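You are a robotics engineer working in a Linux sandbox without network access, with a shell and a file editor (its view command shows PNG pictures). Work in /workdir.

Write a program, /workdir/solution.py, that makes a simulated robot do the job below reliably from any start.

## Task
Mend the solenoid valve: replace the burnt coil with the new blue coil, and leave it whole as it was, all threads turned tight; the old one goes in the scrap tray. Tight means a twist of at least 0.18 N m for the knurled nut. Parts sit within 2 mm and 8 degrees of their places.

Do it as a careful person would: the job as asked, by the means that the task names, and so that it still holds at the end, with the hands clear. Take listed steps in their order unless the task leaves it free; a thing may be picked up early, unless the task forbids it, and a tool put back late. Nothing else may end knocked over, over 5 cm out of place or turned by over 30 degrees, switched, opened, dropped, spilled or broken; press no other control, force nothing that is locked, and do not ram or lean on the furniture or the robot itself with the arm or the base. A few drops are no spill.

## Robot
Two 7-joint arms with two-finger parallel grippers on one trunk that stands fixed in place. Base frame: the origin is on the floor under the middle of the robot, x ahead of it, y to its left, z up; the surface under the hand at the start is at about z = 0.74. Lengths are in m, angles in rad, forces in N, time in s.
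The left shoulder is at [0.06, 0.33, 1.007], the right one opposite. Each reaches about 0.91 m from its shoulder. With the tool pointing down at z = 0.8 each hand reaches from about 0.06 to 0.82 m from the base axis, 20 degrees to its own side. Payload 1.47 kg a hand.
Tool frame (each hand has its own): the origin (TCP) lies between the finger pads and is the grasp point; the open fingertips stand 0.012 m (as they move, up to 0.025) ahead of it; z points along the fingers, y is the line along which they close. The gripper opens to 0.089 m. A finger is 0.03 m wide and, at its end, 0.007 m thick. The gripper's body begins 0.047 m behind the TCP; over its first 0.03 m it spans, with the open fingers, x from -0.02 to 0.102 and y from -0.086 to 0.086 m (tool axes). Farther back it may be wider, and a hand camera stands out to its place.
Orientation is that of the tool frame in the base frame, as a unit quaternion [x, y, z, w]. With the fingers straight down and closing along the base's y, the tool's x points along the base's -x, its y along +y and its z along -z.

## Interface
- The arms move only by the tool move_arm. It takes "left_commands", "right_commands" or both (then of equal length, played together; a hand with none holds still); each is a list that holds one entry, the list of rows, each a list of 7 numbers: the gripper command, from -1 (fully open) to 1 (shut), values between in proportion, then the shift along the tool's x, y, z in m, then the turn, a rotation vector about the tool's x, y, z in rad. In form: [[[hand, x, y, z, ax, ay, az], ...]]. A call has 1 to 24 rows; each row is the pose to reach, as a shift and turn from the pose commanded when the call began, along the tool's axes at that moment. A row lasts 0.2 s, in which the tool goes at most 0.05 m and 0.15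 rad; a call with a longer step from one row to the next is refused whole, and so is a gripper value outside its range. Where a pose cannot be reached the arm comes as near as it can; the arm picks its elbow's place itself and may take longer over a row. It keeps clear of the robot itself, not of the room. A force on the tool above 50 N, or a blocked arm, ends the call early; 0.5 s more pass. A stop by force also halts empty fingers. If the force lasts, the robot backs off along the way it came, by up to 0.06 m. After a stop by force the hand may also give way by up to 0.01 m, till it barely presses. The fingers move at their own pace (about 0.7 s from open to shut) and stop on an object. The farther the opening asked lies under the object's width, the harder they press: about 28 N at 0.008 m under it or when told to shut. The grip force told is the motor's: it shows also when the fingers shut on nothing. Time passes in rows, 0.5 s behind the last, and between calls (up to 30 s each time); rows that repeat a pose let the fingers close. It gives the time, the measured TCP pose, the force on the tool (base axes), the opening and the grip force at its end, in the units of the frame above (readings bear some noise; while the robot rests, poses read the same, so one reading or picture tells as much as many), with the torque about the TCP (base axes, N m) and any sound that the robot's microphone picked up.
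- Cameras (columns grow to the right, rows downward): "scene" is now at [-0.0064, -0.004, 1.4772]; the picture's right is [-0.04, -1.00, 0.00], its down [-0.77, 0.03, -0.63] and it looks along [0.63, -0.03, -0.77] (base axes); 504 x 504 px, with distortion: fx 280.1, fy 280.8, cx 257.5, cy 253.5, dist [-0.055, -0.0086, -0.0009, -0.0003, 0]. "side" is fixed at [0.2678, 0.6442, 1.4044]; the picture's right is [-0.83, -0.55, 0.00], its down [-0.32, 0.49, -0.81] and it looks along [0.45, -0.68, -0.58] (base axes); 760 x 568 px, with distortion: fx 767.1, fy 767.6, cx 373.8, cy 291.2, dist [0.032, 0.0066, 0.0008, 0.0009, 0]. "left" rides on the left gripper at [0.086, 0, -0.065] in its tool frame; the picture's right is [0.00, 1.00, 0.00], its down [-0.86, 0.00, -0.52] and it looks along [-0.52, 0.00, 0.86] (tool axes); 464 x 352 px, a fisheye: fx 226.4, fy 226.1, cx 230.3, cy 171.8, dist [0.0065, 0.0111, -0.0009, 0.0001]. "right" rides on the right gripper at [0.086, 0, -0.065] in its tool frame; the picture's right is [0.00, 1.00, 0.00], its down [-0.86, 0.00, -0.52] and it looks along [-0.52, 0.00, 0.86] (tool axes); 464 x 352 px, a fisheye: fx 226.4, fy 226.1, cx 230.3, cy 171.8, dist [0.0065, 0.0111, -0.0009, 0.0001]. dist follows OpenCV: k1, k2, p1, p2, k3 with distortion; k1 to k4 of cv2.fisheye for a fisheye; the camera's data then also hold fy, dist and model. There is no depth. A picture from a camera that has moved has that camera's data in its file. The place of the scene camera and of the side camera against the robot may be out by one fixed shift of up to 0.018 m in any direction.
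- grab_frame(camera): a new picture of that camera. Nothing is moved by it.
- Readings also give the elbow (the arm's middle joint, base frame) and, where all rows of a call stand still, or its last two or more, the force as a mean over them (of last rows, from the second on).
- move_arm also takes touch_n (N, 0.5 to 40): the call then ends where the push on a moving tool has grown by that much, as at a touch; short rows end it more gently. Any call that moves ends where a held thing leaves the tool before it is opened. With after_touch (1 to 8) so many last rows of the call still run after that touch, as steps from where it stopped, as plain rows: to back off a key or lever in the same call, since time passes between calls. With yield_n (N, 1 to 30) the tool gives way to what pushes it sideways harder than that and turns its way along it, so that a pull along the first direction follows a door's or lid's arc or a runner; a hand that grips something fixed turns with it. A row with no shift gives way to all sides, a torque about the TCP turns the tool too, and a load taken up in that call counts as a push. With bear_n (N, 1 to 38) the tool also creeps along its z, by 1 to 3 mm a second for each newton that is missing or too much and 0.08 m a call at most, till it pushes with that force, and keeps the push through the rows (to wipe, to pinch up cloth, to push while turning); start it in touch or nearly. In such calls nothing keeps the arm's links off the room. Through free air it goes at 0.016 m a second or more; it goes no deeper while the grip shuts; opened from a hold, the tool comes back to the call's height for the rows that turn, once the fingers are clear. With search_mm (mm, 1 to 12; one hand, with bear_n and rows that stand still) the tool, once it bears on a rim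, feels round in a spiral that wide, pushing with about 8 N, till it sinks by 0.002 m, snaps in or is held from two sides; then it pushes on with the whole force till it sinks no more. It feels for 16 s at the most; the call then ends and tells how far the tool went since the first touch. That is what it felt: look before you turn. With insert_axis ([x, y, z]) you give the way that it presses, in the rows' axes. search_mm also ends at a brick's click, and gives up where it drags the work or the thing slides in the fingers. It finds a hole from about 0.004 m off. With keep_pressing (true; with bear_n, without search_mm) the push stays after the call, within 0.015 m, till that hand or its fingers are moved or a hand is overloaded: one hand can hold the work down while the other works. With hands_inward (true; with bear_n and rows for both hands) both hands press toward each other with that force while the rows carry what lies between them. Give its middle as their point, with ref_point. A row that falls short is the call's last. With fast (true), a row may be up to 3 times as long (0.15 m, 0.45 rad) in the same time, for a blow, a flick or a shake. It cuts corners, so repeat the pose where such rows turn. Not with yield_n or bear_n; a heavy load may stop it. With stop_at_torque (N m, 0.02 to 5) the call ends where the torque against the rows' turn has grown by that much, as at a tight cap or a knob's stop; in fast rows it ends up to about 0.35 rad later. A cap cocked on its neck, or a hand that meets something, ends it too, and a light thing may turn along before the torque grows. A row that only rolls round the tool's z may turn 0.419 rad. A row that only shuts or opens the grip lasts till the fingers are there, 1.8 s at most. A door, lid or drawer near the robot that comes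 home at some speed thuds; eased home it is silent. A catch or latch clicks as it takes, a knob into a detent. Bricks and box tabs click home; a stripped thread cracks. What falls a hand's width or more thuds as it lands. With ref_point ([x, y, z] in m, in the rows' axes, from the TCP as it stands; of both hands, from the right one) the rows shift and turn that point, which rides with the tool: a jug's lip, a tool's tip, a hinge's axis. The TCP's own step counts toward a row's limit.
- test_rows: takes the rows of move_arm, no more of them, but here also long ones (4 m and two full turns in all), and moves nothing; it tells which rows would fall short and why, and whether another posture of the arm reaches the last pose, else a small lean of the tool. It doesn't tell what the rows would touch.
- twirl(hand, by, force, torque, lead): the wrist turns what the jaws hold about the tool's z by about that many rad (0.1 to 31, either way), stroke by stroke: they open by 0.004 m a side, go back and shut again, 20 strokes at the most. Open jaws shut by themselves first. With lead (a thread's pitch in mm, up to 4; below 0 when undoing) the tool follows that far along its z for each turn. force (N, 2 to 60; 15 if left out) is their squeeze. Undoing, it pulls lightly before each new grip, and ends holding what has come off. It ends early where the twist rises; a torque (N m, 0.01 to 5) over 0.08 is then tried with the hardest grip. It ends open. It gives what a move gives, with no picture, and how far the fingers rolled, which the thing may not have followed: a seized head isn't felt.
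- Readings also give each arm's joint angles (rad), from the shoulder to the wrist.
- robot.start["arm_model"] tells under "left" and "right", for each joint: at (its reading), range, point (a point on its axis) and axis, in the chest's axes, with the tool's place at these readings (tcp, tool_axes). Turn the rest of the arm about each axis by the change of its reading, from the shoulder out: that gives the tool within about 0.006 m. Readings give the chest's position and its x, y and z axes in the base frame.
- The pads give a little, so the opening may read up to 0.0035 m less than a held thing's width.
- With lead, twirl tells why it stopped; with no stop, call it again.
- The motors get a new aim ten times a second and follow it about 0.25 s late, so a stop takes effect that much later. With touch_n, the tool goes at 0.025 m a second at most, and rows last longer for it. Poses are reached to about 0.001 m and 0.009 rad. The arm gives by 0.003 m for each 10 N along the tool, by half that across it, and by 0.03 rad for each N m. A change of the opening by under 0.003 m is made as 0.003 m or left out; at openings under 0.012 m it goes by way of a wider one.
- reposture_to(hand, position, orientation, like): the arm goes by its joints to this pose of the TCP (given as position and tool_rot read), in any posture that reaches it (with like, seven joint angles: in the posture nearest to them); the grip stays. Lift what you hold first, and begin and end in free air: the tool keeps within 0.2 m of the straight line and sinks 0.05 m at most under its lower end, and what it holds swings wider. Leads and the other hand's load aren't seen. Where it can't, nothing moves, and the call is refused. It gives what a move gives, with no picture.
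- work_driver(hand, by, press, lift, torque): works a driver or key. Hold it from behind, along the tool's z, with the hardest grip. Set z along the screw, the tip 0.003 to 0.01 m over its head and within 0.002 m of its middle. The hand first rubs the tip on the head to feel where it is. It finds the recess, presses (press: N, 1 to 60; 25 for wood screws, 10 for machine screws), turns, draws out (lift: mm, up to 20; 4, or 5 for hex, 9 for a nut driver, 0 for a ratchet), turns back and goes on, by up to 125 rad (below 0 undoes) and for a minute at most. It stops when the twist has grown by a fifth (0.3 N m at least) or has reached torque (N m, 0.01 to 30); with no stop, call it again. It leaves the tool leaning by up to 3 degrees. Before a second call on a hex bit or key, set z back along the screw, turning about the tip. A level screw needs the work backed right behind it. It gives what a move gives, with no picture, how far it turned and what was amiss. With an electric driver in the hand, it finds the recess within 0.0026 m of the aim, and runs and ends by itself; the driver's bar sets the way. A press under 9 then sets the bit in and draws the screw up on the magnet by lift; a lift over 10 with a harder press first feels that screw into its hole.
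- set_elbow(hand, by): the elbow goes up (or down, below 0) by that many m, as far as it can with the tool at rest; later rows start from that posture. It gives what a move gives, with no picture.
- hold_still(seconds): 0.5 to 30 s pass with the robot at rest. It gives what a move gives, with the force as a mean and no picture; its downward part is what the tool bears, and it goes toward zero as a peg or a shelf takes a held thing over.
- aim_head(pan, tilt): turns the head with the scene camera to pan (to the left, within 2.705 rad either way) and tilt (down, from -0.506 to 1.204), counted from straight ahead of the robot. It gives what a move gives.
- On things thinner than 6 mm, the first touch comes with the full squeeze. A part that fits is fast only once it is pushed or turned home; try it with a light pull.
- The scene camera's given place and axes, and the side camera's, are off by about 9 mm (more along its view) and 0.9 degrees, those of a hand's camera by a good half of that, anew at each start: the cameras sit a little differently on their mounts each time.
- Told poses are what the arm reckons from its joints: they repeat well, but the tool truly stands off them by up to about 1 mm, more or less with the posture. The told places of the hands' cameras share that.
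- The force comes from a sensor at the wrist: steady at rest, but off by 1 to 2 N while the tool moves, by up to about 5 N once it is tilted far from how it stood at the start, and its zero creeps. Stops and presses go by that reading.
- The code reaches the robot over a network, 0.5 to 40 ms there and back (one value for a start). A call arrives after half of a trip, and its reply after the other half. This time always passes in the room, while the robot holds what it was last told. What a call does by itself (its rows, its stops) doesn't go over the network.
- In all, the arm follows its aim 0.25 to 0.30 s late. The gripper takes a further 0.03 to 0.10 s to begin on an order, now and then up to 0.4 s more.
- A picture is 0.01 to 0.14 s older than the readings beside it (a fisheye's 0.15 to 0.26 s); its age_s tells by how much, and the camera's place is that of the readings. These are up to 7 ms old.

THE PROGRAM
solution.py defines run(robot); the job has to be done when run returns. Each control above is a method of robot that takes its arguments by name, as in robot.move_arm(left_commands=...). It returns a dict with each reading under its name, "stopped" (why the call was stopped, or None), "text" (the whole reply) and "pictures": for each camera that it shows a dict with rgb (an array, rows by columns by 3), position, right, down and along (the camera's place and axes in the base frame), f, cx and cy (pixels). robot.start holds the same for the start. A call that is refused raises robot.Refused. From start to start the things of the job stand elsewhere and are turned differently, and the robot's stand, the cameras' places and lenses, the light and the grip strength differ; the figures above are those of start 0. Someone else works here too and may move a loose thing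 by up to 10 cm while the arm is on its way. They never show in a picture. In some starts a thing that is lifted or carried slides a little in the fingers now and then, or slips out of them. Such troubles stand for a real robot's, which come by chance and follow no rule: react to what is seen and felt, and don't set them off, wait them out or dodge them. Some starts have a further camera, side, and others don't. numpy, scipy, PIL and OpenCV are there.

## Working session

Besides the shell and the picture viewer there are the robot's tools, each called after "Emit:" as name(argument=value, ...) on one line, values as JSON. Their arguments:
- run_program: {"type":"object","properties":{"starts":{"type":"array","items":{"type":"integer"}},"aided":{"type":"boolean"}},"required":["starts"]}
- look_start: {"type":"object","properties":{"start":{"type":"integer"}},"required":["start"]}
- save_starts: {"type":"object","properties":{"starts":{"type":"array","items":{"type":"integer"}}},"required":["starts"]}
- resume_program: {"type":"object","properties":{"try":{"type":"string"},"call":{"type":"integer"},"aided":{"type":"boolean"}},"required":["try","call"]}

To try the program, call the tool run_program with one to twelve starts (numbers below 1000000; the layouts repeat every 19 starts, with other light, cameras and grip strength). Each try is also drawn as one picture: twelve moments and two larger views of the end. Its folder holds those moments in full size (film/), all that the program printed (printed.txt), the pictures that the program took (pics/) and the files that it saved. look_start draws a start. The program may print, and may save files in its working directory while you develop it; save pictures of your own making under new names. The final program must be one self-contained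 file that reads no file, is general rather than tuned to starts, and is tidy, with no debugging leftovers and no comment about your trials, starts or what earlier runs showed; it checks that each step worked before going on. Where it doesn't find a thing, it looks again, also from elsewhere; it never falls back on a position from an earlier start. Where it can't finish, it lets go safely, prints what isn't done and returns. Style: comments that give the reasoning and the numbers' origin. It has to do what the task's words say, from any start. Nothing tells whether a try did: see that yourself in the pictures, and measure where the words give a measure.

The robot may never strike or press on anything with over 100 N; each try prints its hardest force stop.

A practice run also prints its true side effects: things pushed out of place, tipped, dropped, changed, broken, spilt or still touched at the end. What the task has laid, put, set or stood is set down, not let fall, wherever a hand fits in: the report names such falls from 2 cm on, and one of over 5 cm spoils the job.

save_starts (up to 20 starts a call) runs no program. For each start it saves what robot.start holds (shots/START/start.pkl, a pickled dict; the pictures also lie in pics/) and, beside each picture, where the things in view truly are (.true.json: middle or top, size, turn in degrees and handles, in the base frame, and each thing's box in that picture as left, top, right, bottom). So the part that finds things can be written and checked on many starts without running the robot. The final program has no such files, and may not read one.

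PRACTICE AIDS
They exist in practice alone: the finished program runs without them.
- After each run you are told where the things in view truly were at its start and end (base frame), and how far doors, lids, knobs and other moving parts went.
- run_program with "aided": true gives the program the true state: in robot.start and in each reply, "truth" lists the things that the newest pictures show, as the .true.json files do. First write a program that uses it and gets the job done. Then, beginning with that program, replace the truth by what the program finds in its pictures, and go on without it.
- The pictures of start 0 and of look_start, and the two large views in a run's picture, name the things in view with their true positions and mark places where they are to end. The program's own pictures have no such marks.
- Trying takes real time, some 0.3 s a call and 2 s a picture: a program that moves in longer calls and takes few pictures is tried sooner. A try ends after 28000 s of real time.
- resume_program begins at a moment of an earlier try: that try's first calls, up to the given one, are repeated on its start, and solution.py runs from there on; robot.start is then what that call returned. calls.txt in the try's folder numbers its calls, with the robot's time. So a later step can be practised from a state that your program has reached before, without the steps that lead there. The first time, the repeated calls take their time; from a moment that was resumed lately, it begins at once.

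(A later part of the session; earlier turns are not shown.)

View /workdir/pics/a.png

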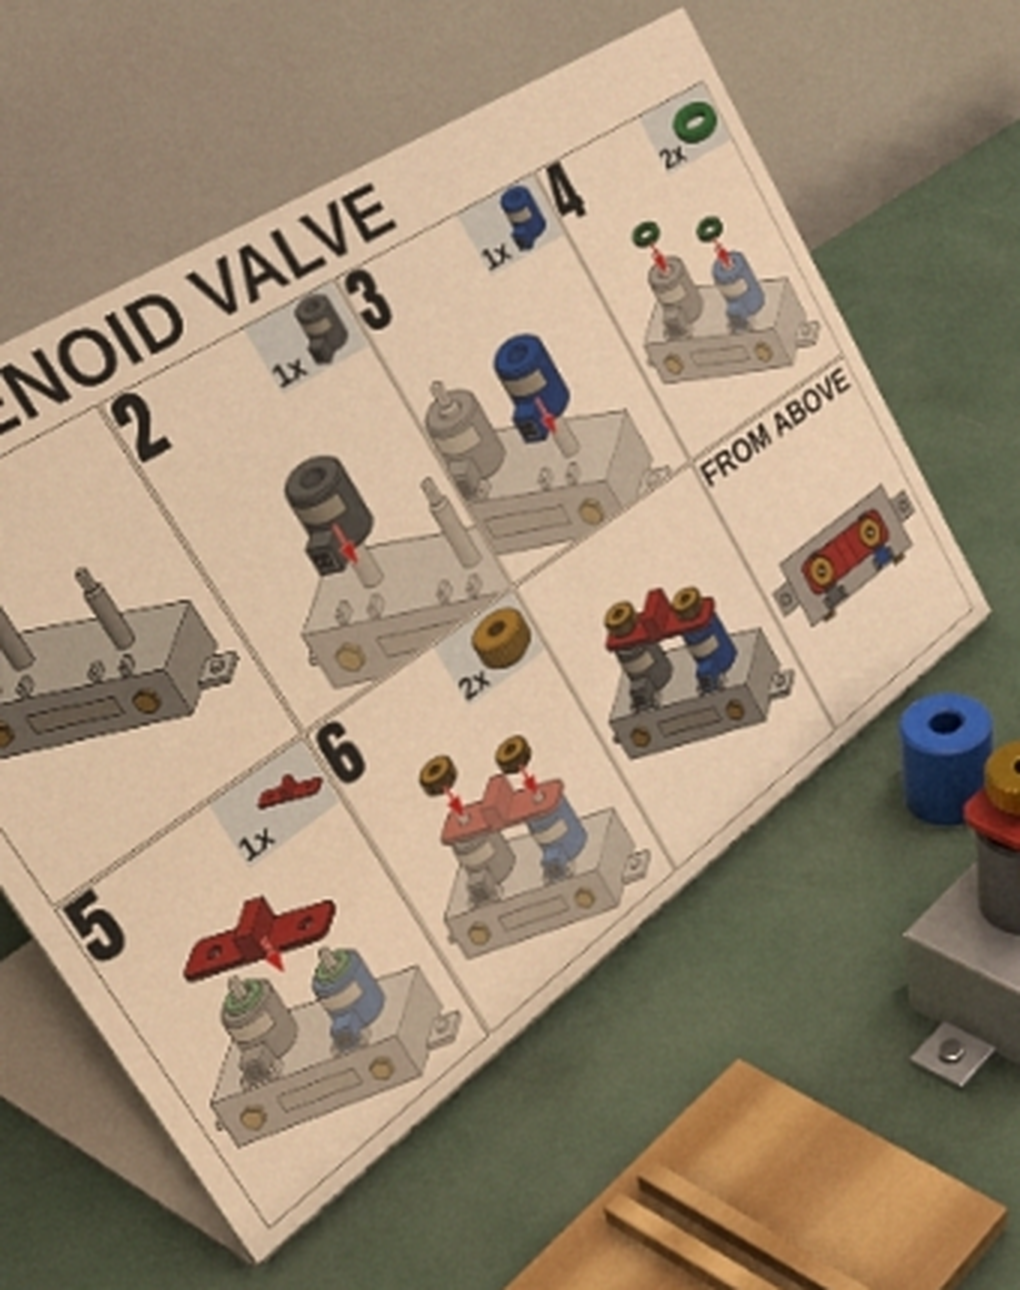

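View /workdir/pics/b.png

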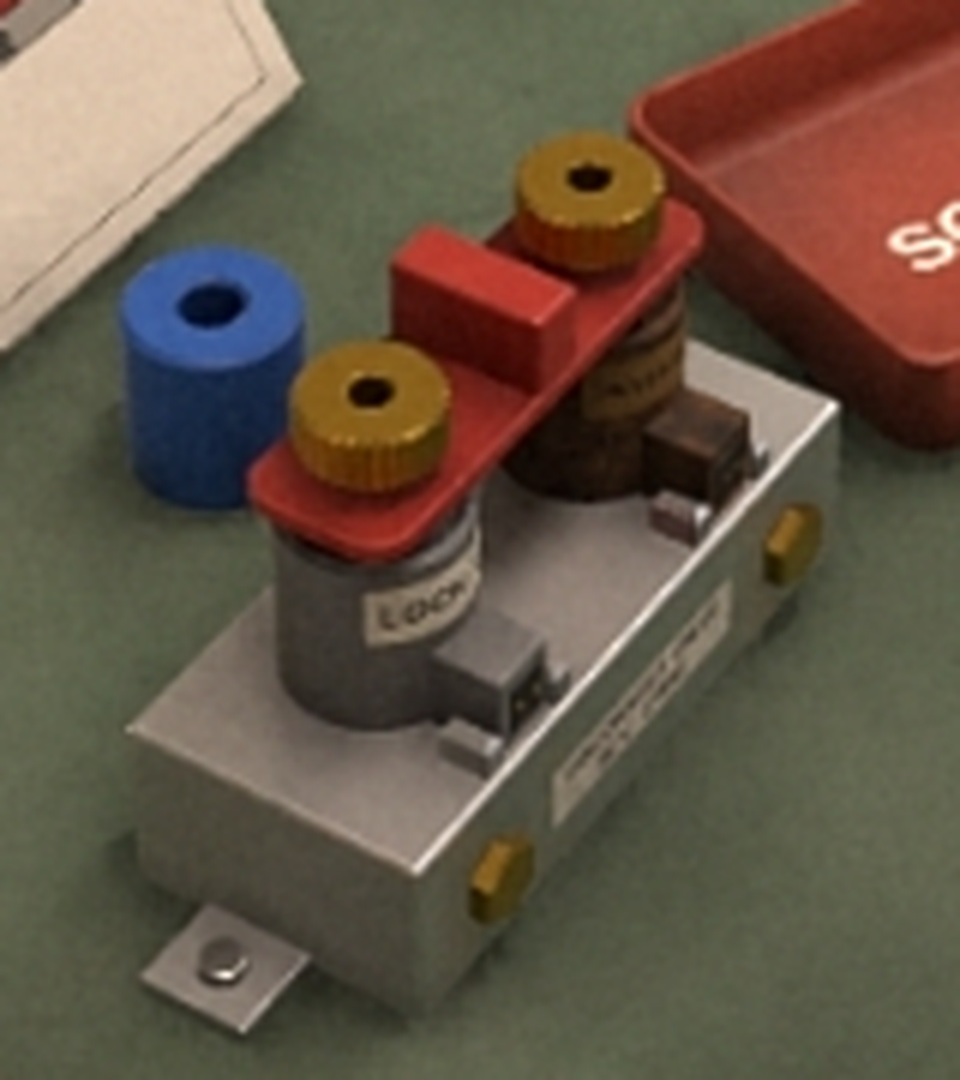

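```bash
cd /workdir; python3 -c "
from PIL import Image
for k,rng in enumerate([range(1,7),range(7,13),range(13,19)]):
    W=Image.new('RGB',(760*3,568*2))
    for i,s in enumerate(rng):
        W.paste(Image.open(f'shots/{s}/pics/000_side.png'),(760*(i%3),568*(i//3)))
    W.resize((1900,947),Image.LANCZOS).save(f'pics/side{k}.png')
W=Image.new('RGB',(400*5,300*4))
for s in range(19):
    W.paste(Image.open(f'shots/{s}/pics/000_scene.png').crop((52,80,452,380)),(400*(s%5),300*(s//5)))
W.save('pics/scenes.png')
"
```

```text
(no output)
```

View /workdir/pics/side0.png

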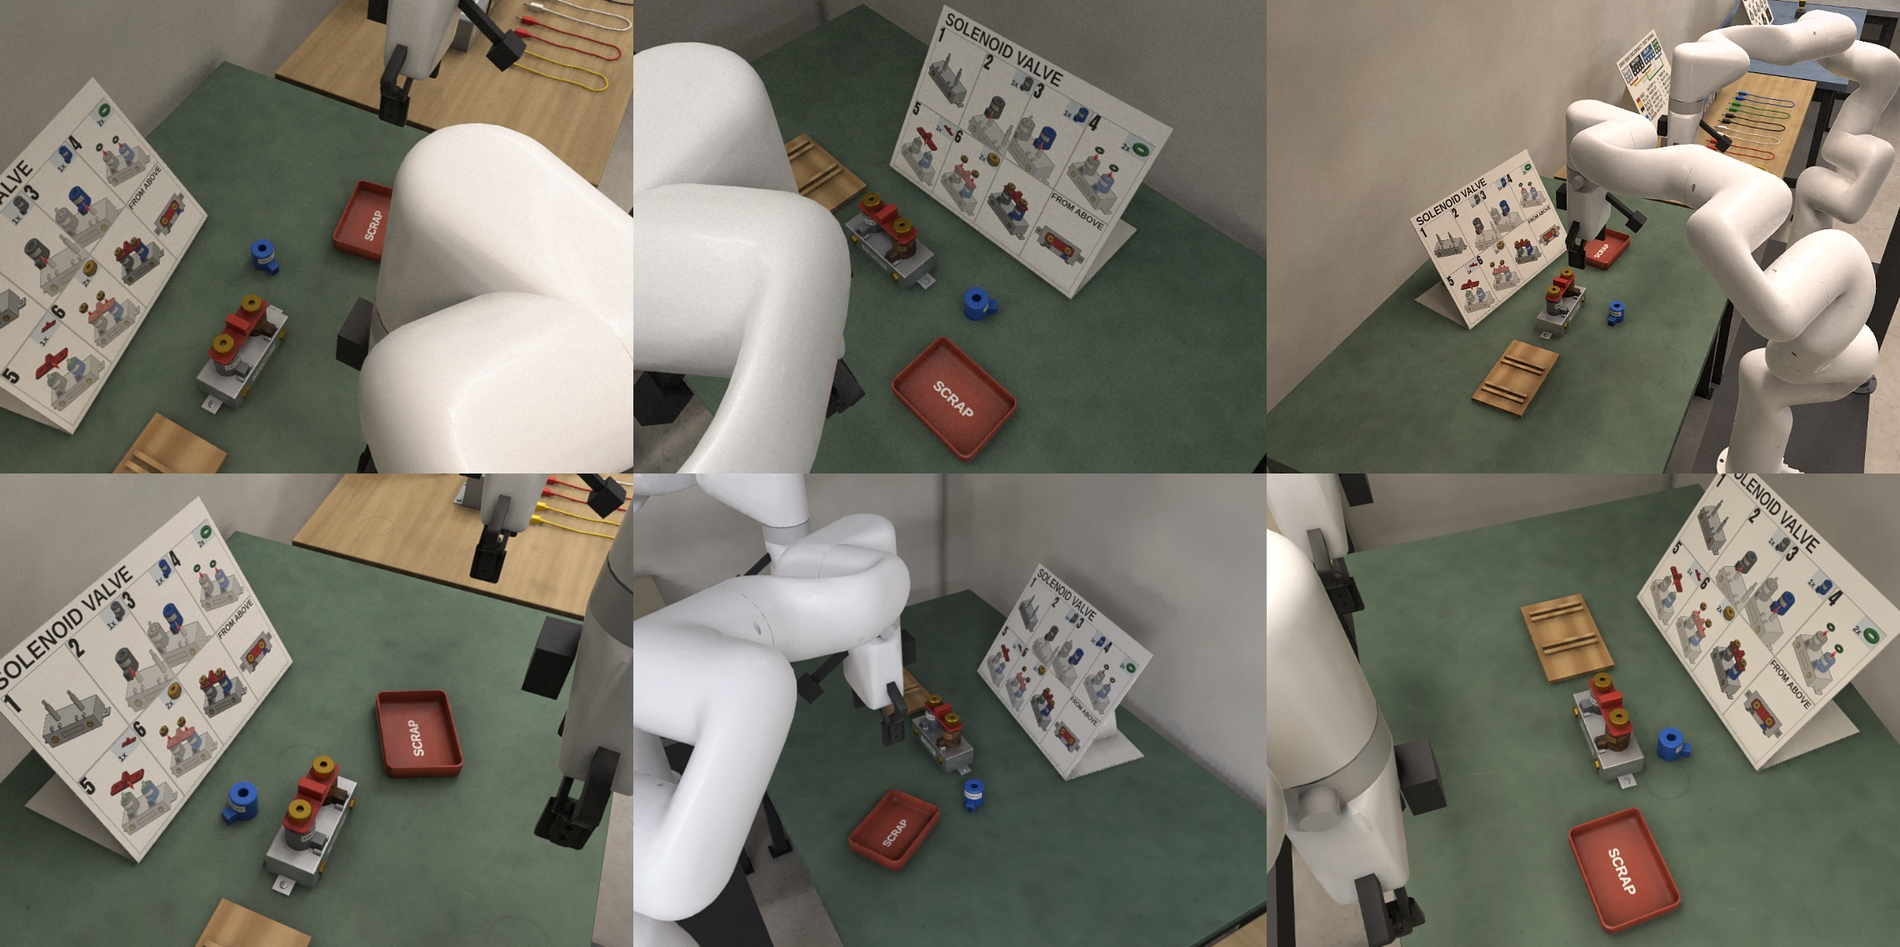

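View /workdir/pics/scenes.png

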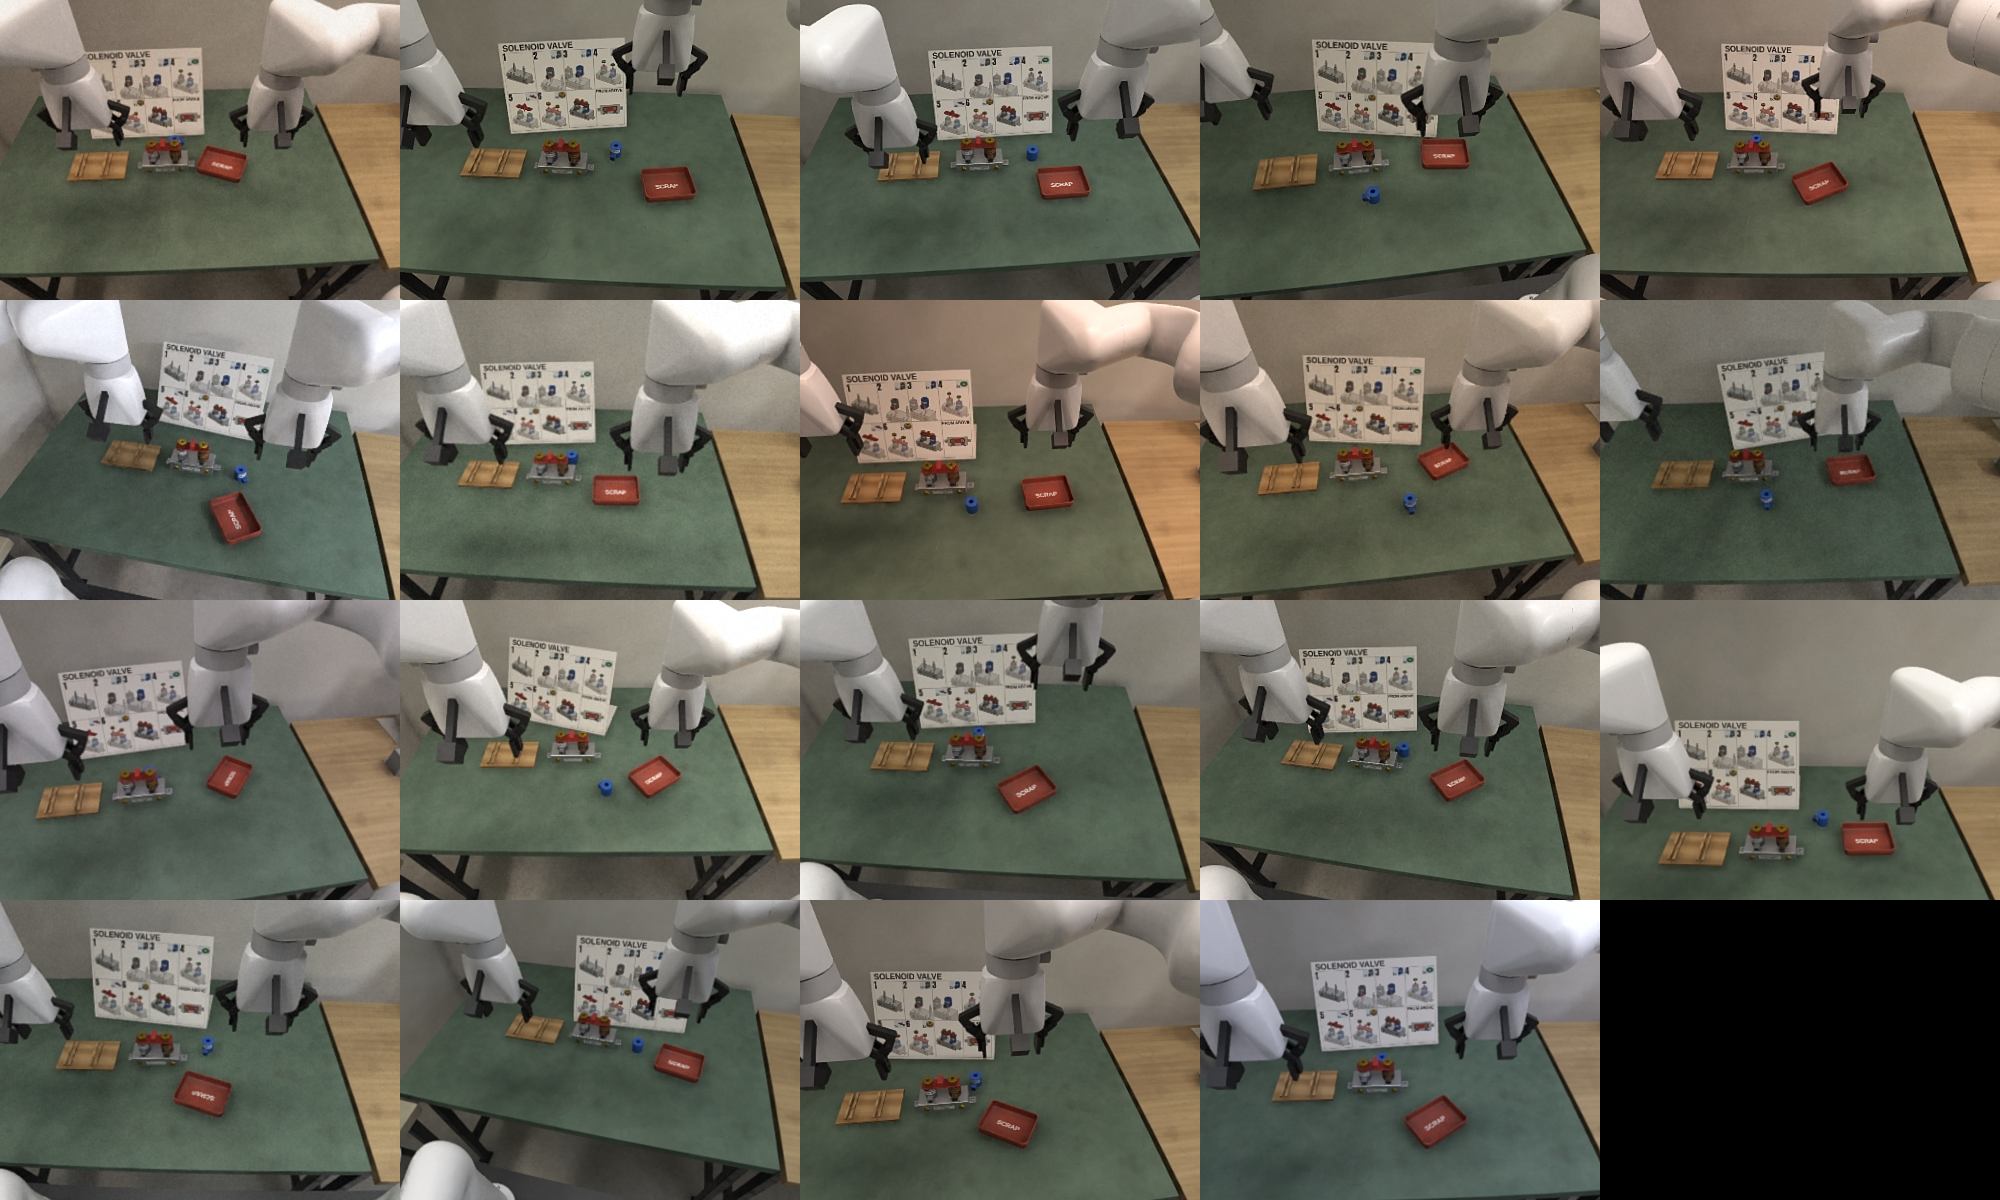

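```bash
mkdir -p /workdir/dev; cd /workdir; cat > dev/base.py <<'EOF'
import numpy as np, cv2, pickle, os
from scipy.spatial.transform import Rotation as Rot

def down(yaw):
    return Rot.from_euler('z', yaw).as_matrix() @ np.diag([-1., 1., -1.])

class Arm:
    def __init__(s, robot, side, st):
        s.robot, s.side, s.st = robot, side, st
        s.g = -1.0
    def upd(s, r):
        s.st.update({k: v for k, v in r.items()})
        return r
    @property
    def p(s): return np.array(s.st[s.side + '_position'])
    @property
    def R(s): return Rot.from_quat(s.st[s.side + '_tool_rot']).as_matrix()
    def rows(s, p, R, step=0.045, rstep=0.14, hold=0):
        d = s.R.T @ (np.array(p) - s.p)
        w = Rot.from_matrix(s.R.T @ R).as_rotvec()
        n = max(1, int(np.ceil(max(np.linalg.norm(d) / step, np.linalg.norm(w) / rstep))))
        return [[s.g, *(d * k / n), *(w * k / n)] for k in list(range(1, n + 1)) + [n] * hold]
    def call(s, rows, **kw):
        return s.upd(s.robot.move_arm(**{s.side + '_commands': [[[float(x) for x in r] for r in rows]]}, **kw))
    def go(s, p, R=None, step=0.045, hold=0, **kw):
        R = s.R if R is None else R
        while True:
            rows = s.rows(p, R, step, hold=hold)
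            r = s.call(rows[:24], **kw)
            if len(rows) <= 24 or r['stopped']: return r
    def grip(s, w):
        s.g = float(np.clip(1 - 2 * w / 0.089, -1, 1))
        return s.call([[s.g, 0, 0, 0, 0, 0, 0]])
EOF
cat dev/base.py > solution.py; cat >> solution.py <<'EOF'

def run(robot):
    print(os.getcwd(), os.path.exists('/workdir/dev/base.py'))
    st = dict(robot.start)
    print(st['truth'])
    L = Arm(robot, 'left', st)
    T = [t for t in st['truth'] if t['name'] == 'clamp bridge'][0] if isinstance(st['truth'], list) else None
    c = np.array([0.627, 0.115, 0.84])
    r = L.go(c + [0, 0, 0.12], down(0))
    print(r['text']); print(list(r.keys()), list(r['pictures']))
    r = robot.grab_frame(camera='left'); print(r['text']); print(list(r.keys()))
    r = L.go(c + [0, 0, 0.04], down(0)); print(r['text'])
    r = robot.grab_frame(camera='left')
    r = L.go(c + [0, 0, 0.04], down(np.pi/2)); print(r['text'])
    r = robot.grab_frame(camera='left')
    r = L.go(c + [0, 0, 0.04], down(0)); print(r['text'])
    r = L.go(c + [0, 0, 0.04], down(-np.pi/2)); print(r['text'])
    r = robot.grab_frame(camera='left')
    r = L.go([0.627, 0.345, 0.85], down(0)); print(r['text'])
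    r = robot.grab_frame(camera='left')
    r = L.grip(0.028); print(r['text'])
    r = robot.grab_frame(camera='left')
    r = L.grip(0.0); print(r['text'])
    r = robot.grab_frame(camera='left')
    r = robot.test_rows(left_commands=[[[-1, 0, -0.6, 0, 0, 0, 0]]]); print(r)
    r = robot.test_rows(left_commands=[[[-1, 0, -0.1, 0, 0, 0, 0]]]); print(r)
EOF
```

```text
(no output)
```

Emit:
run_program(starts=[0], aided=true)

```text
start 0: the program ran to its end; ended at 15 s after 17 calls; force stops 0; side effects: none; picture: runs/002_start0/film.png
truly, at the start (base frame, m): grey coil middle [0.62, 0.151, 0.801], turned -90.0 degrees; blue coil middle [0.716, 0.081, 0.761], turned 28.0 degrees; clamp bridge middle [0.627, 0.115, 0.838], turned -90.0 degrees; knurled nut middle [0.627, 0.151, 0.84], turned -90.0 degrees; knurled nut middle [0.627, 0.079, 0.84], turned -90.0 degrees; burnt coil middle [0.62, 0.079, 0.801], turned -90.0 degrees; scrap tray inside top [0.61, -0.075, 0.744], turned -111.0 degrees; scrap tray middle [0.61, -0.075, 0.755], turned -111.0 degrees; ribbed parts board middle [0.627, 0.345, 0.75], turned -90.0 degrees
truly, at the end (base frame, m): grey coil middle [0.62, 0.151, 0.801], turned -90.0 degrees; blue coil middle [0.716, 0.081, 0.761], turned 28.0 degrees; seal ring middle [0.627, 0.151, 0.824], turned -90.0 degrees; clamp bridge middle [0.627, 0.115, 0.838], turned -90.0 degrees; knurled nut middle [0.627, 0.151, 0.84], turned -90.0 degrees; knurled nut middle [0.627, 0.079, 0.84], turned -90.0 degrees; burnt coil middle [0.62, 0.079, 0.801], turned -90.0 degrees; scrap tray inside top [0.61, -0.075, 0.744], turned -111.0 degrees; ribbed parts board middle [0.627, 0.345, 0.75], turned -90.0 degrees; valve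 leaflet middle [0.864, 0.191, 0.873], turned -90.0 degrees; scrap tray middle [0.61, -0.075, 0.755], turned -111.0 degrees
 'tilt': 0, 'foot_top_z': [0.832, 0.848]}, {'name': 'knurled nut', 'centre': [0.627, 0.079, 0.84], 'size': [0.028, 0.028, 0.016], 'yaw': -90.0, 'tilt': 0, 'foot_top_z': [0.832, 0.848]}, {'name': 'burnt coil', 'centre': [0.62, 0.079, 0.801], 'size': [0.039, 0.052, 0.042], 'yaw': -90.0, 'tilt': 0, 'foot_top_z': [0.78, 0.822]}, {'name': 'scrap tray inside', 'top': [0.61, -0.075, 0.744], 'size': [0.136, 0.096], 'yaw': -111.0}, {'name': 'ribbed parts board', 'centre': [0.627, 0.345, 0.75], 'size': [0.19, 0.12, 0.02], 'yaw': -90.0, 'tilt': 0, 'foot_top_z': [0.74, 0.76]}, {'name': 'valve leaflet', 'centre': [0.864, 0.191, 0.873], 'size': [0.42, 0.193, 0.265], 'yaw': -90.0, 'tilt': 0, 'foot_top_z': [0.74, 1.005]}, {'name': 'scrap tray', 'centre': [0.61, -0.075, 0.755], 'size': [0.15, 0.11, 0.03], 'yaw': -111.0, 'tilt': 0, 'foot_top_z': [0.74, 0.77]}], 'pictures': {}}
{'stopped': None, 'text': 'every row is in reach', 'every row is in reach': '', 'truth': [{'name': 'grey coil', 'centre': [0.62, 0.151, 0.801], 'size': [0.039, 0.052, 0.042], 'yaw': -90.0, 'tilt': 0, 'foot_top_z': [0.78, 0.822]}, {'name': 'blue coil', 'centre': [0.716, 0.081, 0.761], 'size': [0.039, 0.052, 0.042], 'yaw': 28.0, 'tilt': 0, 'foot_top_z': [0.74, 0.782]}, {'name': 'seal ring', 'centre': [0.627, 0.151, 0.824], 'size': [0.027, 0.027, 0.005], 'yaw': -90.0, 'tilt': 0, 'foot_top_z': [0.822, 0.827]}, {'name': 'clamp bridge', 'centre': [0.627, 0.115, 0.838], 'size': [0.112, 0.034, 0.023], 'yaw': -90.0, 'tilt': 0, 'foot_top_z': [0.827, 0.85]}, {'name': 'knurled nut', 'centre': [0.627, 0.151, 0.84], 'size': [0.028, 0.028, 0.016], 'yaw': -90.0, 'tilt': 0, 'foot_top_z': [0.832, 0.848]}, {'name':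 'knurled nut', 'centre': [0.627, 0.079, 0.84], 'size': [0.028, 0.028, 0.016], 'yaw': -90.0, 'tilt': 0, 'foot_top_z': [0.832, 0.848]}, {'name': 'burnt coil', 'centre': [0.62, 0.079, 0.801], 'size': [0.039, 0.052, 0.042], 'yaw': -90.0, 'tilt': 0, 'foot_top_z': [0.78, 0.822]}, {'name': 'scrap tray inside', 'top': [0.61, -0.075, 0.744], 'size': [0.136, 0.096], 'yaw': -111.0}, {'name': 'ribbed parts board', 'centre': [0.627, 0.345, 0.75], 'size': [0.19, 0.12, 0.02], 'yaw': -90.0, 'tilt': 0, 'foot_top_z': [0.74, 0.76]}, {'name': 'valve leaflet', 'centre': [0.864, 0.191, 0.873], 'size': [0.42, 0.193, 0.265], 'yaw': -90.0, 'tilt': 0, 'foot_top_z': [0.74, 1.005]}, {'name': 'scrap tray', 'centre': [0.61, -0.075, 0.755], 'size': [0.15, 0.11, 0.03], 'yaw': -111.0, 'tilt': 0, 'foot_top_z': [0.74, 0.77]}], 'pictures': {}}
```

```bash
cd /workdir; ls -R runs/002_start0 | head -60; cat runs/002_start0/calls.txt | cut -c1-200; cut -c1-330 runs/002_start0/printed.txt | head -40; tail -2 runs/002_start0/printed.txt | cut -c1-600
```

```text
runs/002_start0:
calls.txt
film
film.png
pics
printed.txt
solution.py

runs/002_start0/film:
00_0s.png
01_0s.png
02_6s.png
03_6s.png
04_6s.png
05_6s.png
06_11s.png
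07_11s.png
08_11s.png
09_11s.png
10_15s.png
11_15s.png

runs/002_start0/pics:
000_left.json
000_left.png
000_right.json
000_right.png
000_scene.json
000_scene.png
000_side.json
000_side.png
002_left.json
002_left.png
004_left.json
004_left.png
007_left.json
007_left.png
011_left.json
011_left.png
013_left.json
013_left.png
015_left.json
015_left.png
017_left.json
017_left.png
1 1.8 s move_arm
2 1.8 s grab_frame
3 2.7 s move_arm
4 2.7 s grab_frame
5 5.6 s move_arm
6 5.6 s grab_frame
7 8.5 s move_arm
8 10.7 s move_arm
9 10.7 s grab_frame
10 12.6 s move_arm
11 12.6 s grab_frame
12 13.8 s move_arm
13 13.8 s grab_frame
14 14.7 s move_arm
15 14.7 s grab_frame
16 14.7 s test_rows
17 14.7 s test_rows
/workdir/runs/002_start0 True
[{'name': 'grey coil', 'centre': [0.62, 0.151, 0.801], 'size': [0.039, 0.052, 0.042], 'yaw': -90.0, 'tilt': 0, 'foot_top_z': [0.78, 0.822]}, {'name': 'blue coil', 'centre': [0.716, 0.081, 0.761], 'size': [0.039, 0.052, 0.042], 'yaw': 28.0, 'tilt': 0, 'foot_top_z': [0.74, 0.782]}, {'name': 'clamp bridge', 'centre': [0.627, 0.115,
clock: 1.8
left_position: [0.6271, 0.1146, 0.9609]
left_tool_rot: [-0.001, 1.0, 0.0, -0.001]
left_ft_force: [0.2, 0.4, 0.2]
left_ft_torque: [-0.06, 0.01, 0.01]
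left_grip_width: 0.0889
left_finger_force: 0.0
left_joint angles: [2.808, -0.719, -2.101, 1.384, -0.616, 1.382, -2.431]
left_elbow: [0.276, 0.3569, 1.21]
right_position: [0.4381, -0.1481, 1.0369]
right_tool_rot: [0.0, 1.0, 0.0, 0.0]
right_ft_force: [0.1, 0.1, 0.0]
right_ft_torque: [-0.03, 0.01, -0.02]
right_grip_width: 0.0889
right_finger_force: 0.1
right_joint angles: [1.475, -0.342, -0.888, 2.044, -0.272, 1.326, -2.461]
right_elbow: [0.094, -0.401, 1.294]
left joints allow a turn about the tool's z of: [0.698, -5.585]
chest position: [-0.0001, -0.0002, 1.007]
chest axes: [[1.0, -0.0002, 0.0001], [0.0002, 1.0, 0.0], [-0.0001, 0.0, 1.0]]
head pan, tilt: [-0.042, 0.887]
['stopped', 'text', 'clock', 'left_position', 'left_tool_rot', 'left_ft_force', 'left_ft_torque', 'left_grip_width', 'left_finger_force', 'left_joint angles', 'left_elbow', 'right_position', 'right_tool_rot', 'right_ft_force', 'right_ft_torque', 'right_grip_width', 'right_finger_force', 'right_joint angles', 'right_elbow', "left
taken
['stopped', 'text', 'taken', 'truth', 'pictures']
clock: 2.7
left_position: [0.6269, 0.115, 0.8791]
left_tool_rot: [-0.001, 1.0, 0.0, 0.001]
left_ft_force: [0.3, 0.0, 0.2]
left_ft_torque: [0.0, 0.03, 0.0]
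left_grip_width: 0.0889
left_finger_force: 0.1
left_joint angles: [2.796, -0.791, -2.154, 1.524, -0.689, 1.204, -2.381]
left_elbow: [0.29, 0.366, 1.193]
right_position: [0.4383, -0.1483, 1.0369]
right_tool_rot: [0.0, 1.0, 0.0, 0.0]
right_ft_force: [0.0, 0.1, -0.3]
right_ft_torque: [-0.01, 0.01, 0.0]
right_grip_width: 0.0889
{'stopped': None, 'text': 'left hand would fall short: row 1 (row 1: joint 1 at its end (1 is at the shoulder); short by 0.234 m and 0.0 rad; no clear posture reaches the last pose from here)', 'left hand would fall short': 'row 1 (row 1: joint 1 at its end (1 is at the shoulder); short by 0.234 m and 0.0 rad; no clear posture reaches the last pose from here)', 'truth': [{'name': 'grey coil', 'centre': [0.62, 0.151, 0.801], 'size': [0.039, 0.052, 0.042], 'yaw': -90.0, 'tilt': 0, 'foot_top_z': [0.78, 0.822]}, {'name': 'blue coil', 'centre': [0.716, 0.081, 0.761], 'size': [0.039, 0.052, 0.042], 
{'stopped': None, 'text': 'every row is in reach', 'every row is in reach': '', 'truth': [{'name': 'grey coil', 'centre': [0.62, 0.151, 0.801], 'size': [0.039, 0.052, 0.042], 'yaw': -90.0, 'tilt': 0, 'foot_top_z': [0.78, 0.822]}, {'name': 'blue coil', 'centre': [0.716, 0.081, 0.761], 'size': [0.039, 0.052, 0.042], 'yaw': 28.0, 'tilt': 0, 'foot_top_z': [0.74, 0.782]}, {'name': 'seal ring', 'centre': [0.627, 0.151, 0.824], 'size': [0.027, 0.027, 0.005], 'yaw': -90.0, 'tilt': 0, 'foot_top_z': [0.822, 0.827]}, {'name': 'clamp bridge', 'centre': [0.627, 0.115, 0.838], 'size': [0.112, 0.034, 0.023],
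```

```bash
cd /workdir; cat > dev/mont.py <<'EOF'
import sys
from PIL import Image
# usage: mont.py out cols scale [crop l,t,r,b] files...
out, cols, sc = sys.argv[1], int(sys.argv[2]), float(sys.argv[3])
fs = sys.argv[4:]
crop = None
if ',' in fs[0]:
    crop = tuple(int(x) for x in fs[0].split(',')); fs = fs[1:]
ims = [Image.open(f).convert('RGB') for f in fs]
if crop: ims = [i.crop(crop) for i in ims]
ims = [i.resize((int(i.width*sc), int(i.height*sc)), Image.BICUBIC) for i in ims]
w = max(i.width for i in ims); h = max(i.height for i in ims)
W = Image.new('RGB', (w*cols, h*((len(ims)+cols-1)//cols)))
for k, i in enumerate(ims): W.paste(i, (w*(k % cols), h*(k//cols)))
W.save(out)
EOF
cd runs/002_start0/pics; python3 /workdir/dev/mont.py /workdir/pics/a.png 3 1.4 002_left.png 004_left.png 007_left.png 011_left.png 015_left.png 017_left.png; grep -E "left_(pos|tool|joint|grip_w)|allow" ../printed.txt | cut -c1-120 | grep -v stopped| tail -32
```

```text
left_joint angles: [2.796, -0.791, -2.154, 1.524, -0.689, 1.204, -2.381]
left joints allow a turn about the tool's z of: [0.698, -5.585]
left_position: [0.6268, 0.1151, 0.8799]
left_tool_rot: [-0.707, 0.707, 0.0, -0.001]
left_grip_width: 0.0889
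left_joint angles: [2.866, -0.723, -2.278, 1.531, -0.579, 1.161, -0.871]
left joints allow a turn about the tool's z of: [2.443, -4.014]
left_position: [0.6273, 0.1148, 0.8799]
left_tool_rot: [0.003, 1.0, -0.002, 0.001]
left_grip_width: 0.0889
left_joint angles: [2.73, -0.881, -2.014, 1.511, -0.815, 1.271, -2.33]
left joints allow a turn about the tool's z of: [0.873, -5.585]
left_position: [0.6265, 0.1158, 0.8795]
left_tool_rot: [0.445, 0.895, 0.001, -0.002]
left_grip_width: 0.0889
left_joint angles: [2.691, -1.571, -1.253, 1.459, -1.607, 1.888, -3.063]
left joints allow a turn about the tool's z of: [0.0, -6.109]
left_position: [0.6267, 0.3447, 0.8498]
left_tool_rot: [-0.001, 1.0, -0.002, -0.002]
left_grip_width: 0.0889
left_joint angles: [2.18, -1.684, -1.248, 1.684, -1.648, 1.904, -2.447]
left joints allow a turn about the tool's z of: [0.524, -5.585]
left_position: [0.6268, 0.3454, 0.8499]
left_tool_rot: [-0.002, 1.0, -0.001, -0.002]
left_grip_width: 0.0281
left_joint angles: [2.18, -1.682, -1.248, 1.682, -1.648, 1.904, -2.447]
left joints allow a turn about the tool's z of: [0.524, -5.585]
left_position: [0.6268, 0.3454, 0.8499]
left_tool_rot: [-0.002, 1.0, -0.001, -0.002]
left_grip_width: 0.0
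left_joint angles: [2.18, -1.682, -1.248, 1.682, -1.648, 1.904, -2.447]
left joints allow a turn about the tool's z of: [0.524, -5.585]
```

View /workdir/pics/a.png

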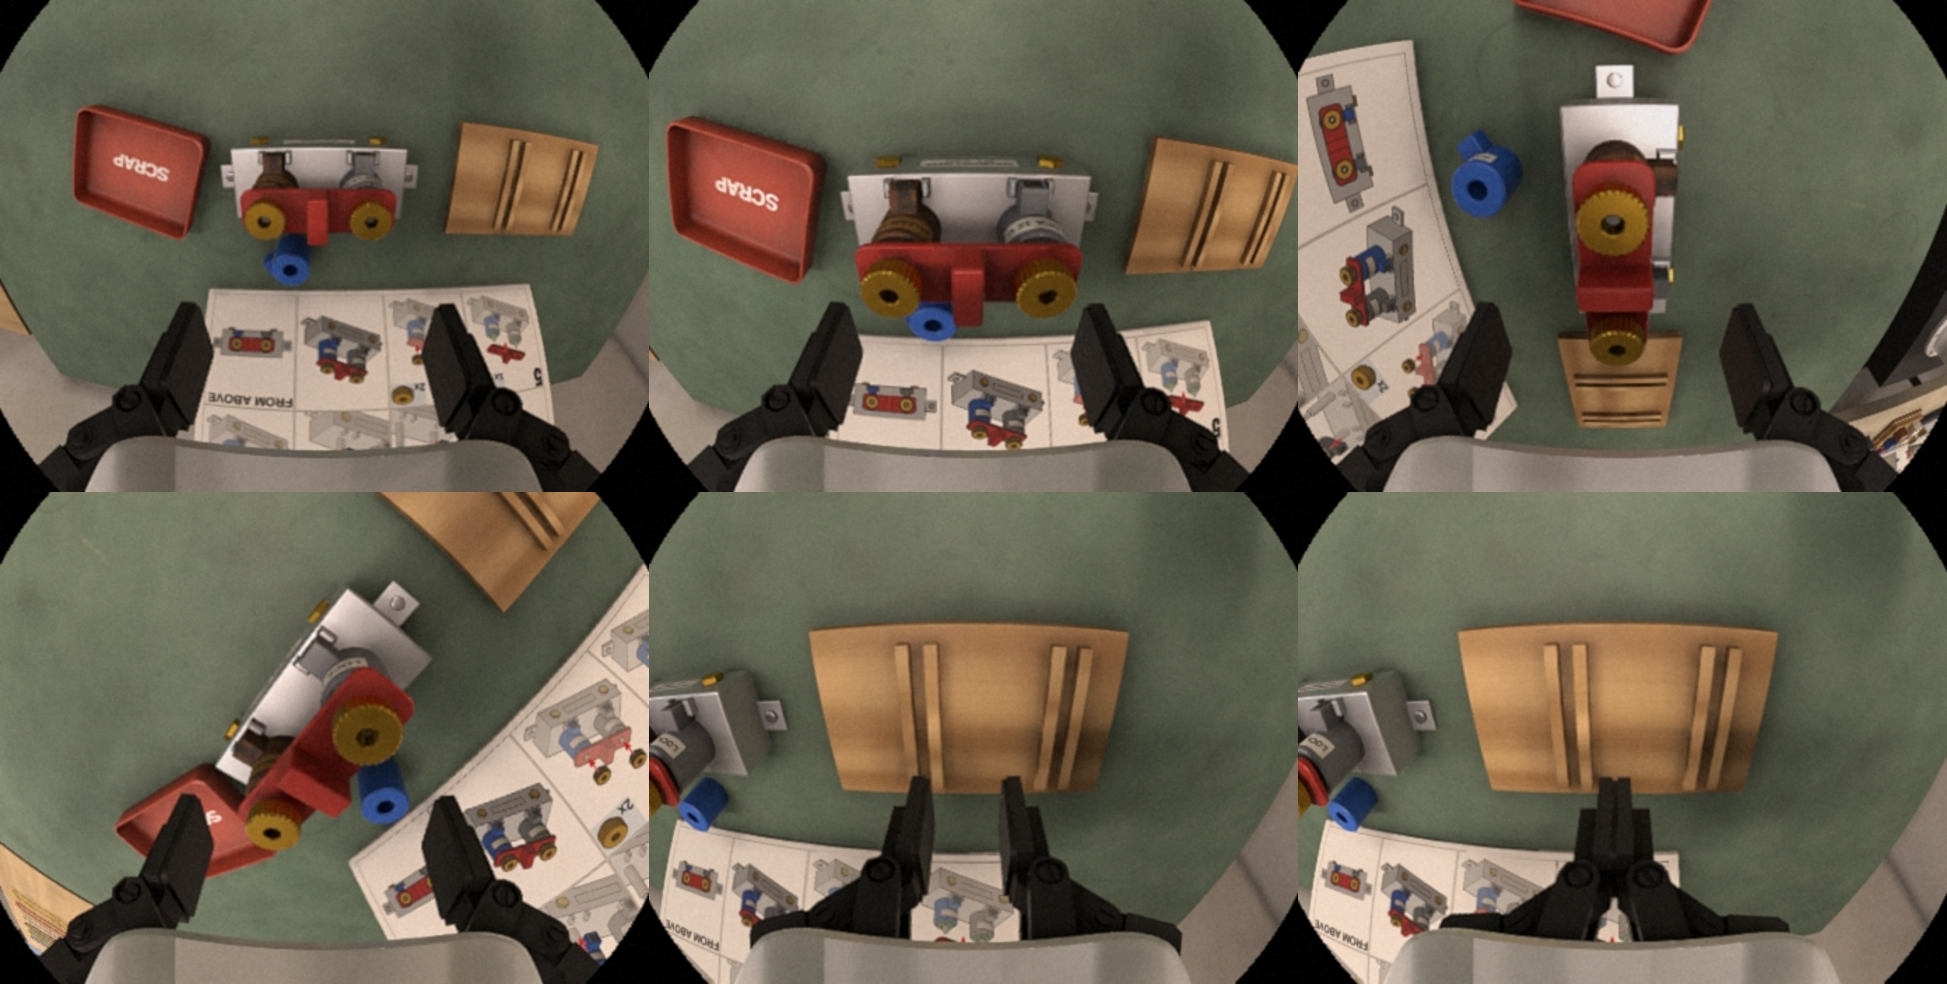

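```bash
cd /workdir; cat >> dev/base.py <<'EOF'

def tip(w):
    return 0.012 - 0.042039 + np.sqrt(0.055**2 - (w / 2 - 0.009)**2)

def show(r, side='left', tag=''):
    keep = [l for l in r['text'].split('\n') if not l.startswith(('right' if side == 'left' else 'left', 'chest', 'head', side + '_elbow', side + '_joint', side + ' joints'))]
    print(tag, ' | '.join(keep).replace(side + '_', ''))

def truth(r, *names):
    for t in r['truth']:
        if any(n in t['name'] for n in names):
            print('    T', t['name'], t.get('centre'), t['yaw'], t.get('tilt'), t.get('foot_top_z'))
EOF
cat dev/base.py > solution.py; cat >> solution.py <<'EOF'

def run(robot):
    st = dict(robot.start)
    L = Arm(robot, 'left', st)
    c = np.array([0.627, 0.079, 0.84])
    L.go(c + [0, 0, 0.08], down(np.pi/2))
    L.grip(0.04)
    r = L.go([0.627, 0.079, 0.834 + tip(0.028)], down(np.pi/2)); show(r)
    truth(robot.grab_frame(camera='left'), 'nut')
    r = L.grip(0.02); show(r)
    truth(robot.grab_frame(camera='left'), 'nut')
    for k in range(6):
        r = L.upd(robot.twirl(hand='left', by=-6.28, force=30, lead=-1.0)); show(r)
        print(r['left_joint angles'])
        truth(robot.grab_frame(camera='left'), 'nut')
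        if r['left_finger_force'] > 5: break
    r = L.go(L.p + [0, 0, 0.03]); show(r)
    truth(robot.grab_frame(camera='left'), 'nut')
    robot.grab_frame(camera='side')
EOF
```

```text
(no output)
```

Emit:
run_program(starts=[0], aided=true)

```text
start 0: the program ran to its end; ended at 52 s after 11 calls; force stops 0; side effects: none; picture: runs/003_start0/film.png
truly, at the start (base frame, m): grey coil middle [0.62, 0.151, 0.801], turned -90.0 degrees; blue coil middle [0.716, 0.081, 0.761], turned 28.0 degrees; clamp bridge middle [0.627, 0.115, 0.838], turned -90.0 degrees; knurled nut middle [0.627, 0.151, 0.84], turned -90.0 degrees; knurled nut middle [0.627, 0.079, 0.84], turned -90.0 degrees; burnt coil middle [0.62, 0.079, 0.801], turned -90.0 degrees; scrap tray inside top [0.61, -0.075, 0.744], turned -111.0 degrees; scrap tray middle [0.61, -0.075, 0.755], turned -111.0 degrees; ribbed parts board middle [0.627, 0.345, 0.75], turned -90.0 degrees
truly, at the end (base frame, m): grey coil middle [0.62, 0.151, 0.801], turned -90.0 degrees; blue coil middle [0.716, 0.081, 0.761], turned 28.0 degrees; clamp bridge middle [0.627, 0.115, 0.838], turned -90.0 degrees; knurled nut middle [0.627, 0.151, 0.84], turned -89.0 degrees; knurled nut middle [0.627, 0.079, 0.841], turned 161.0 degrees; burnt coil middle [0.62, 0.079, 0.801], turned -90.0 degrees; scrap tray inside top [0.61, -0.075, 0.744], turned -111.0 degrees; scrap tray middle [0.61, -0.075, 0.755], turned -111.0 degrees; valve leaflet middle [0.864, 0.191, 0.873], turned -90.0 degrees; ribbed parts board middle [0.627, 0.345, 0.75], turned -90.0 degrees
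 clock: 5.1 | position: [0.6266, 0.0792, 0.8583] | tool_rot: [-0.707, 0.707, -0.001, 0.002] | ft_force: [-0.2, 0.0, -0.5] | ft_torque: [0.0, -0.03, 0.0] | grip_width: 0.0402 | finger_force: 0.2
    T knurled nut [0.627, 0.151, 0.84] -90.0 0 [0.832, 0.848]
    T knurled nut [0.627, 0.079, 0.84] -90.0 0 [0.832, 0.848]
 clock: 6.6 | position: [0.6271, 0.0791, 0.8587] | tool_rot: [-0.707, 0.707, -0.001, 0.002] | ft_force: [-0.4, 0.1, 0.2] | mean force: [0.91, 0.09, -0.1] | ft_torque: [0.02, -0.1, 0.0] | grip_width: 0.0285 | finger_force: 27.9
    T knurled nut [0.627, 0.151, 0.84] -90.0 0 [0.832, 0.848]
    T knurled nut [0.627, 0.079, 0.84] -90.0 0 [0.832, 0.848]
 clock: 50.9 | position: [0.6275, 0.0822, 0.8733] | tool_rot: [0.981, -0.193, 0.002, -0.013] | ft_force: [0.0, -0.1, 0.1] | mean force: [0.22, 0.01, 0.59] | ft_torque: [0.02, 0.01, 0.0] | grip_width: 0.0 | finger_force: 22.8 | fingers rolled: -4.363 | strokes: 2 | stopped: the grip shut on nothing
[0.808, 0.656, -0.52, 1.482, 0.318, 1.094, -0.157]
    T knurled nut [0.627, 0.151, 0.84] -89.0 0 [0.832, 0.848]
    T knurled nut [0.627, 0.079, 0.841] 161.0 0 [0.833, 0.849]
 clock: 52.2 | position: [0.6272, 0.0823, 0.9034] | tool_rot: [0.981, -0.193, 0.002, -0.013] | ft_force: [0.1, -0.1, -0.2] | ft_torque: [0.02, 0.02, 0.0] | grip_width: 0.0199 | finger_force: 0.0
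    T knurled nut [0.627, 0.151, 0.84] -89.0 0 [0.832, 0.848]
    T knurled nut [0.627, 0.079, 0.841] 161.0 0 [0.833, 0.849]
```

View /workdir/runs/003_start0/film.png

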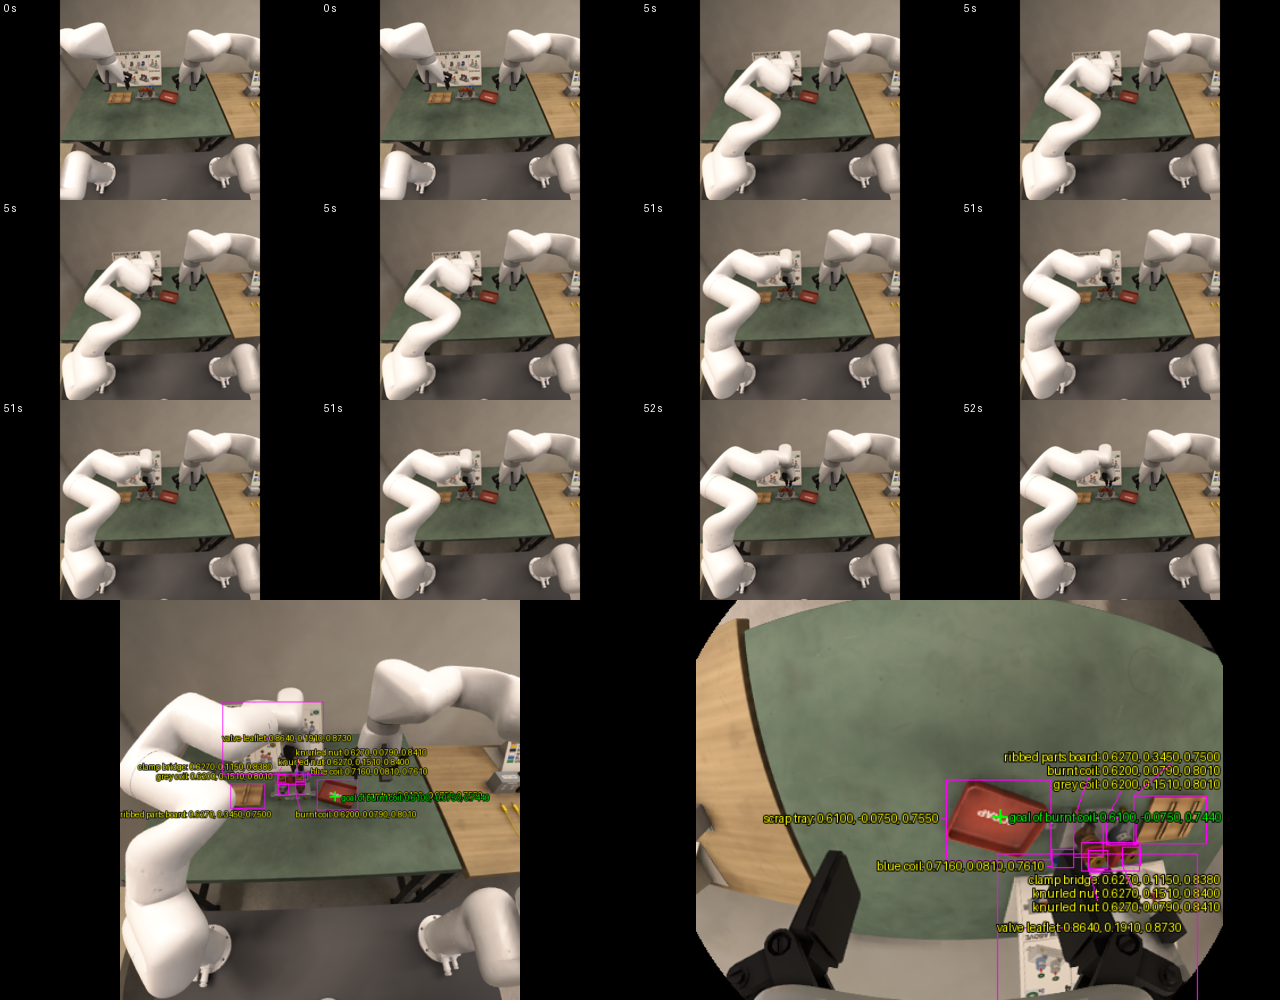

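```bash
cd /workdir; cat dev/base.py > solution.py; cat >> solution.py <<'EOF'

def run(robot):
    st = dict(robot.start)
    L = Arm(robot, 'left', st)
    c = np.array([0.627, 0.079, 0.84])
    a0, a1 = np.radians(40), np.radians(140)
    L.go(c + [0, 0, 0.08], down(a0))
    L.grip(0.035)
    z = 0.835 + tip(0.028)
    r = L.go([0.627, 0.079, z], down(a0)); show(r)
    for k in range(20):
        r = L.grip(0.02); show(r, tag='grip')
        r = L.go([0.627, 0.079, z + 0.0003], down(a1), hold=2); show(r, tag='turn')
        z += 0.0003
        r = L.go([0.627, 0.079, z + 0.002], down(a1), hold=3); show(r, tag='pull')
        print(r['left_joint angles'])
        truth(robot.grab_frame(camera='left'), 'nut')
        if r['left_mean force'][2] > -1.5: break
        r = L.go([0.627, 0.079, z], down(a1))
        L.grip(0.035)
        r = L.go([0.627, 0.079, z], down(a0)); show(r, tag='back')
    r = L.go(L.p + [0, 0, 0.03]); show(r)
    truth(robot.grab_frame(camera='left'), 'nut')
    robot.grab_frame(camera='side')
EOF
sed -i "s/r\['left_mean force'\]\[2\]/r['left_ft_force'][2]/" solution.py
```

```text
(no output)
```

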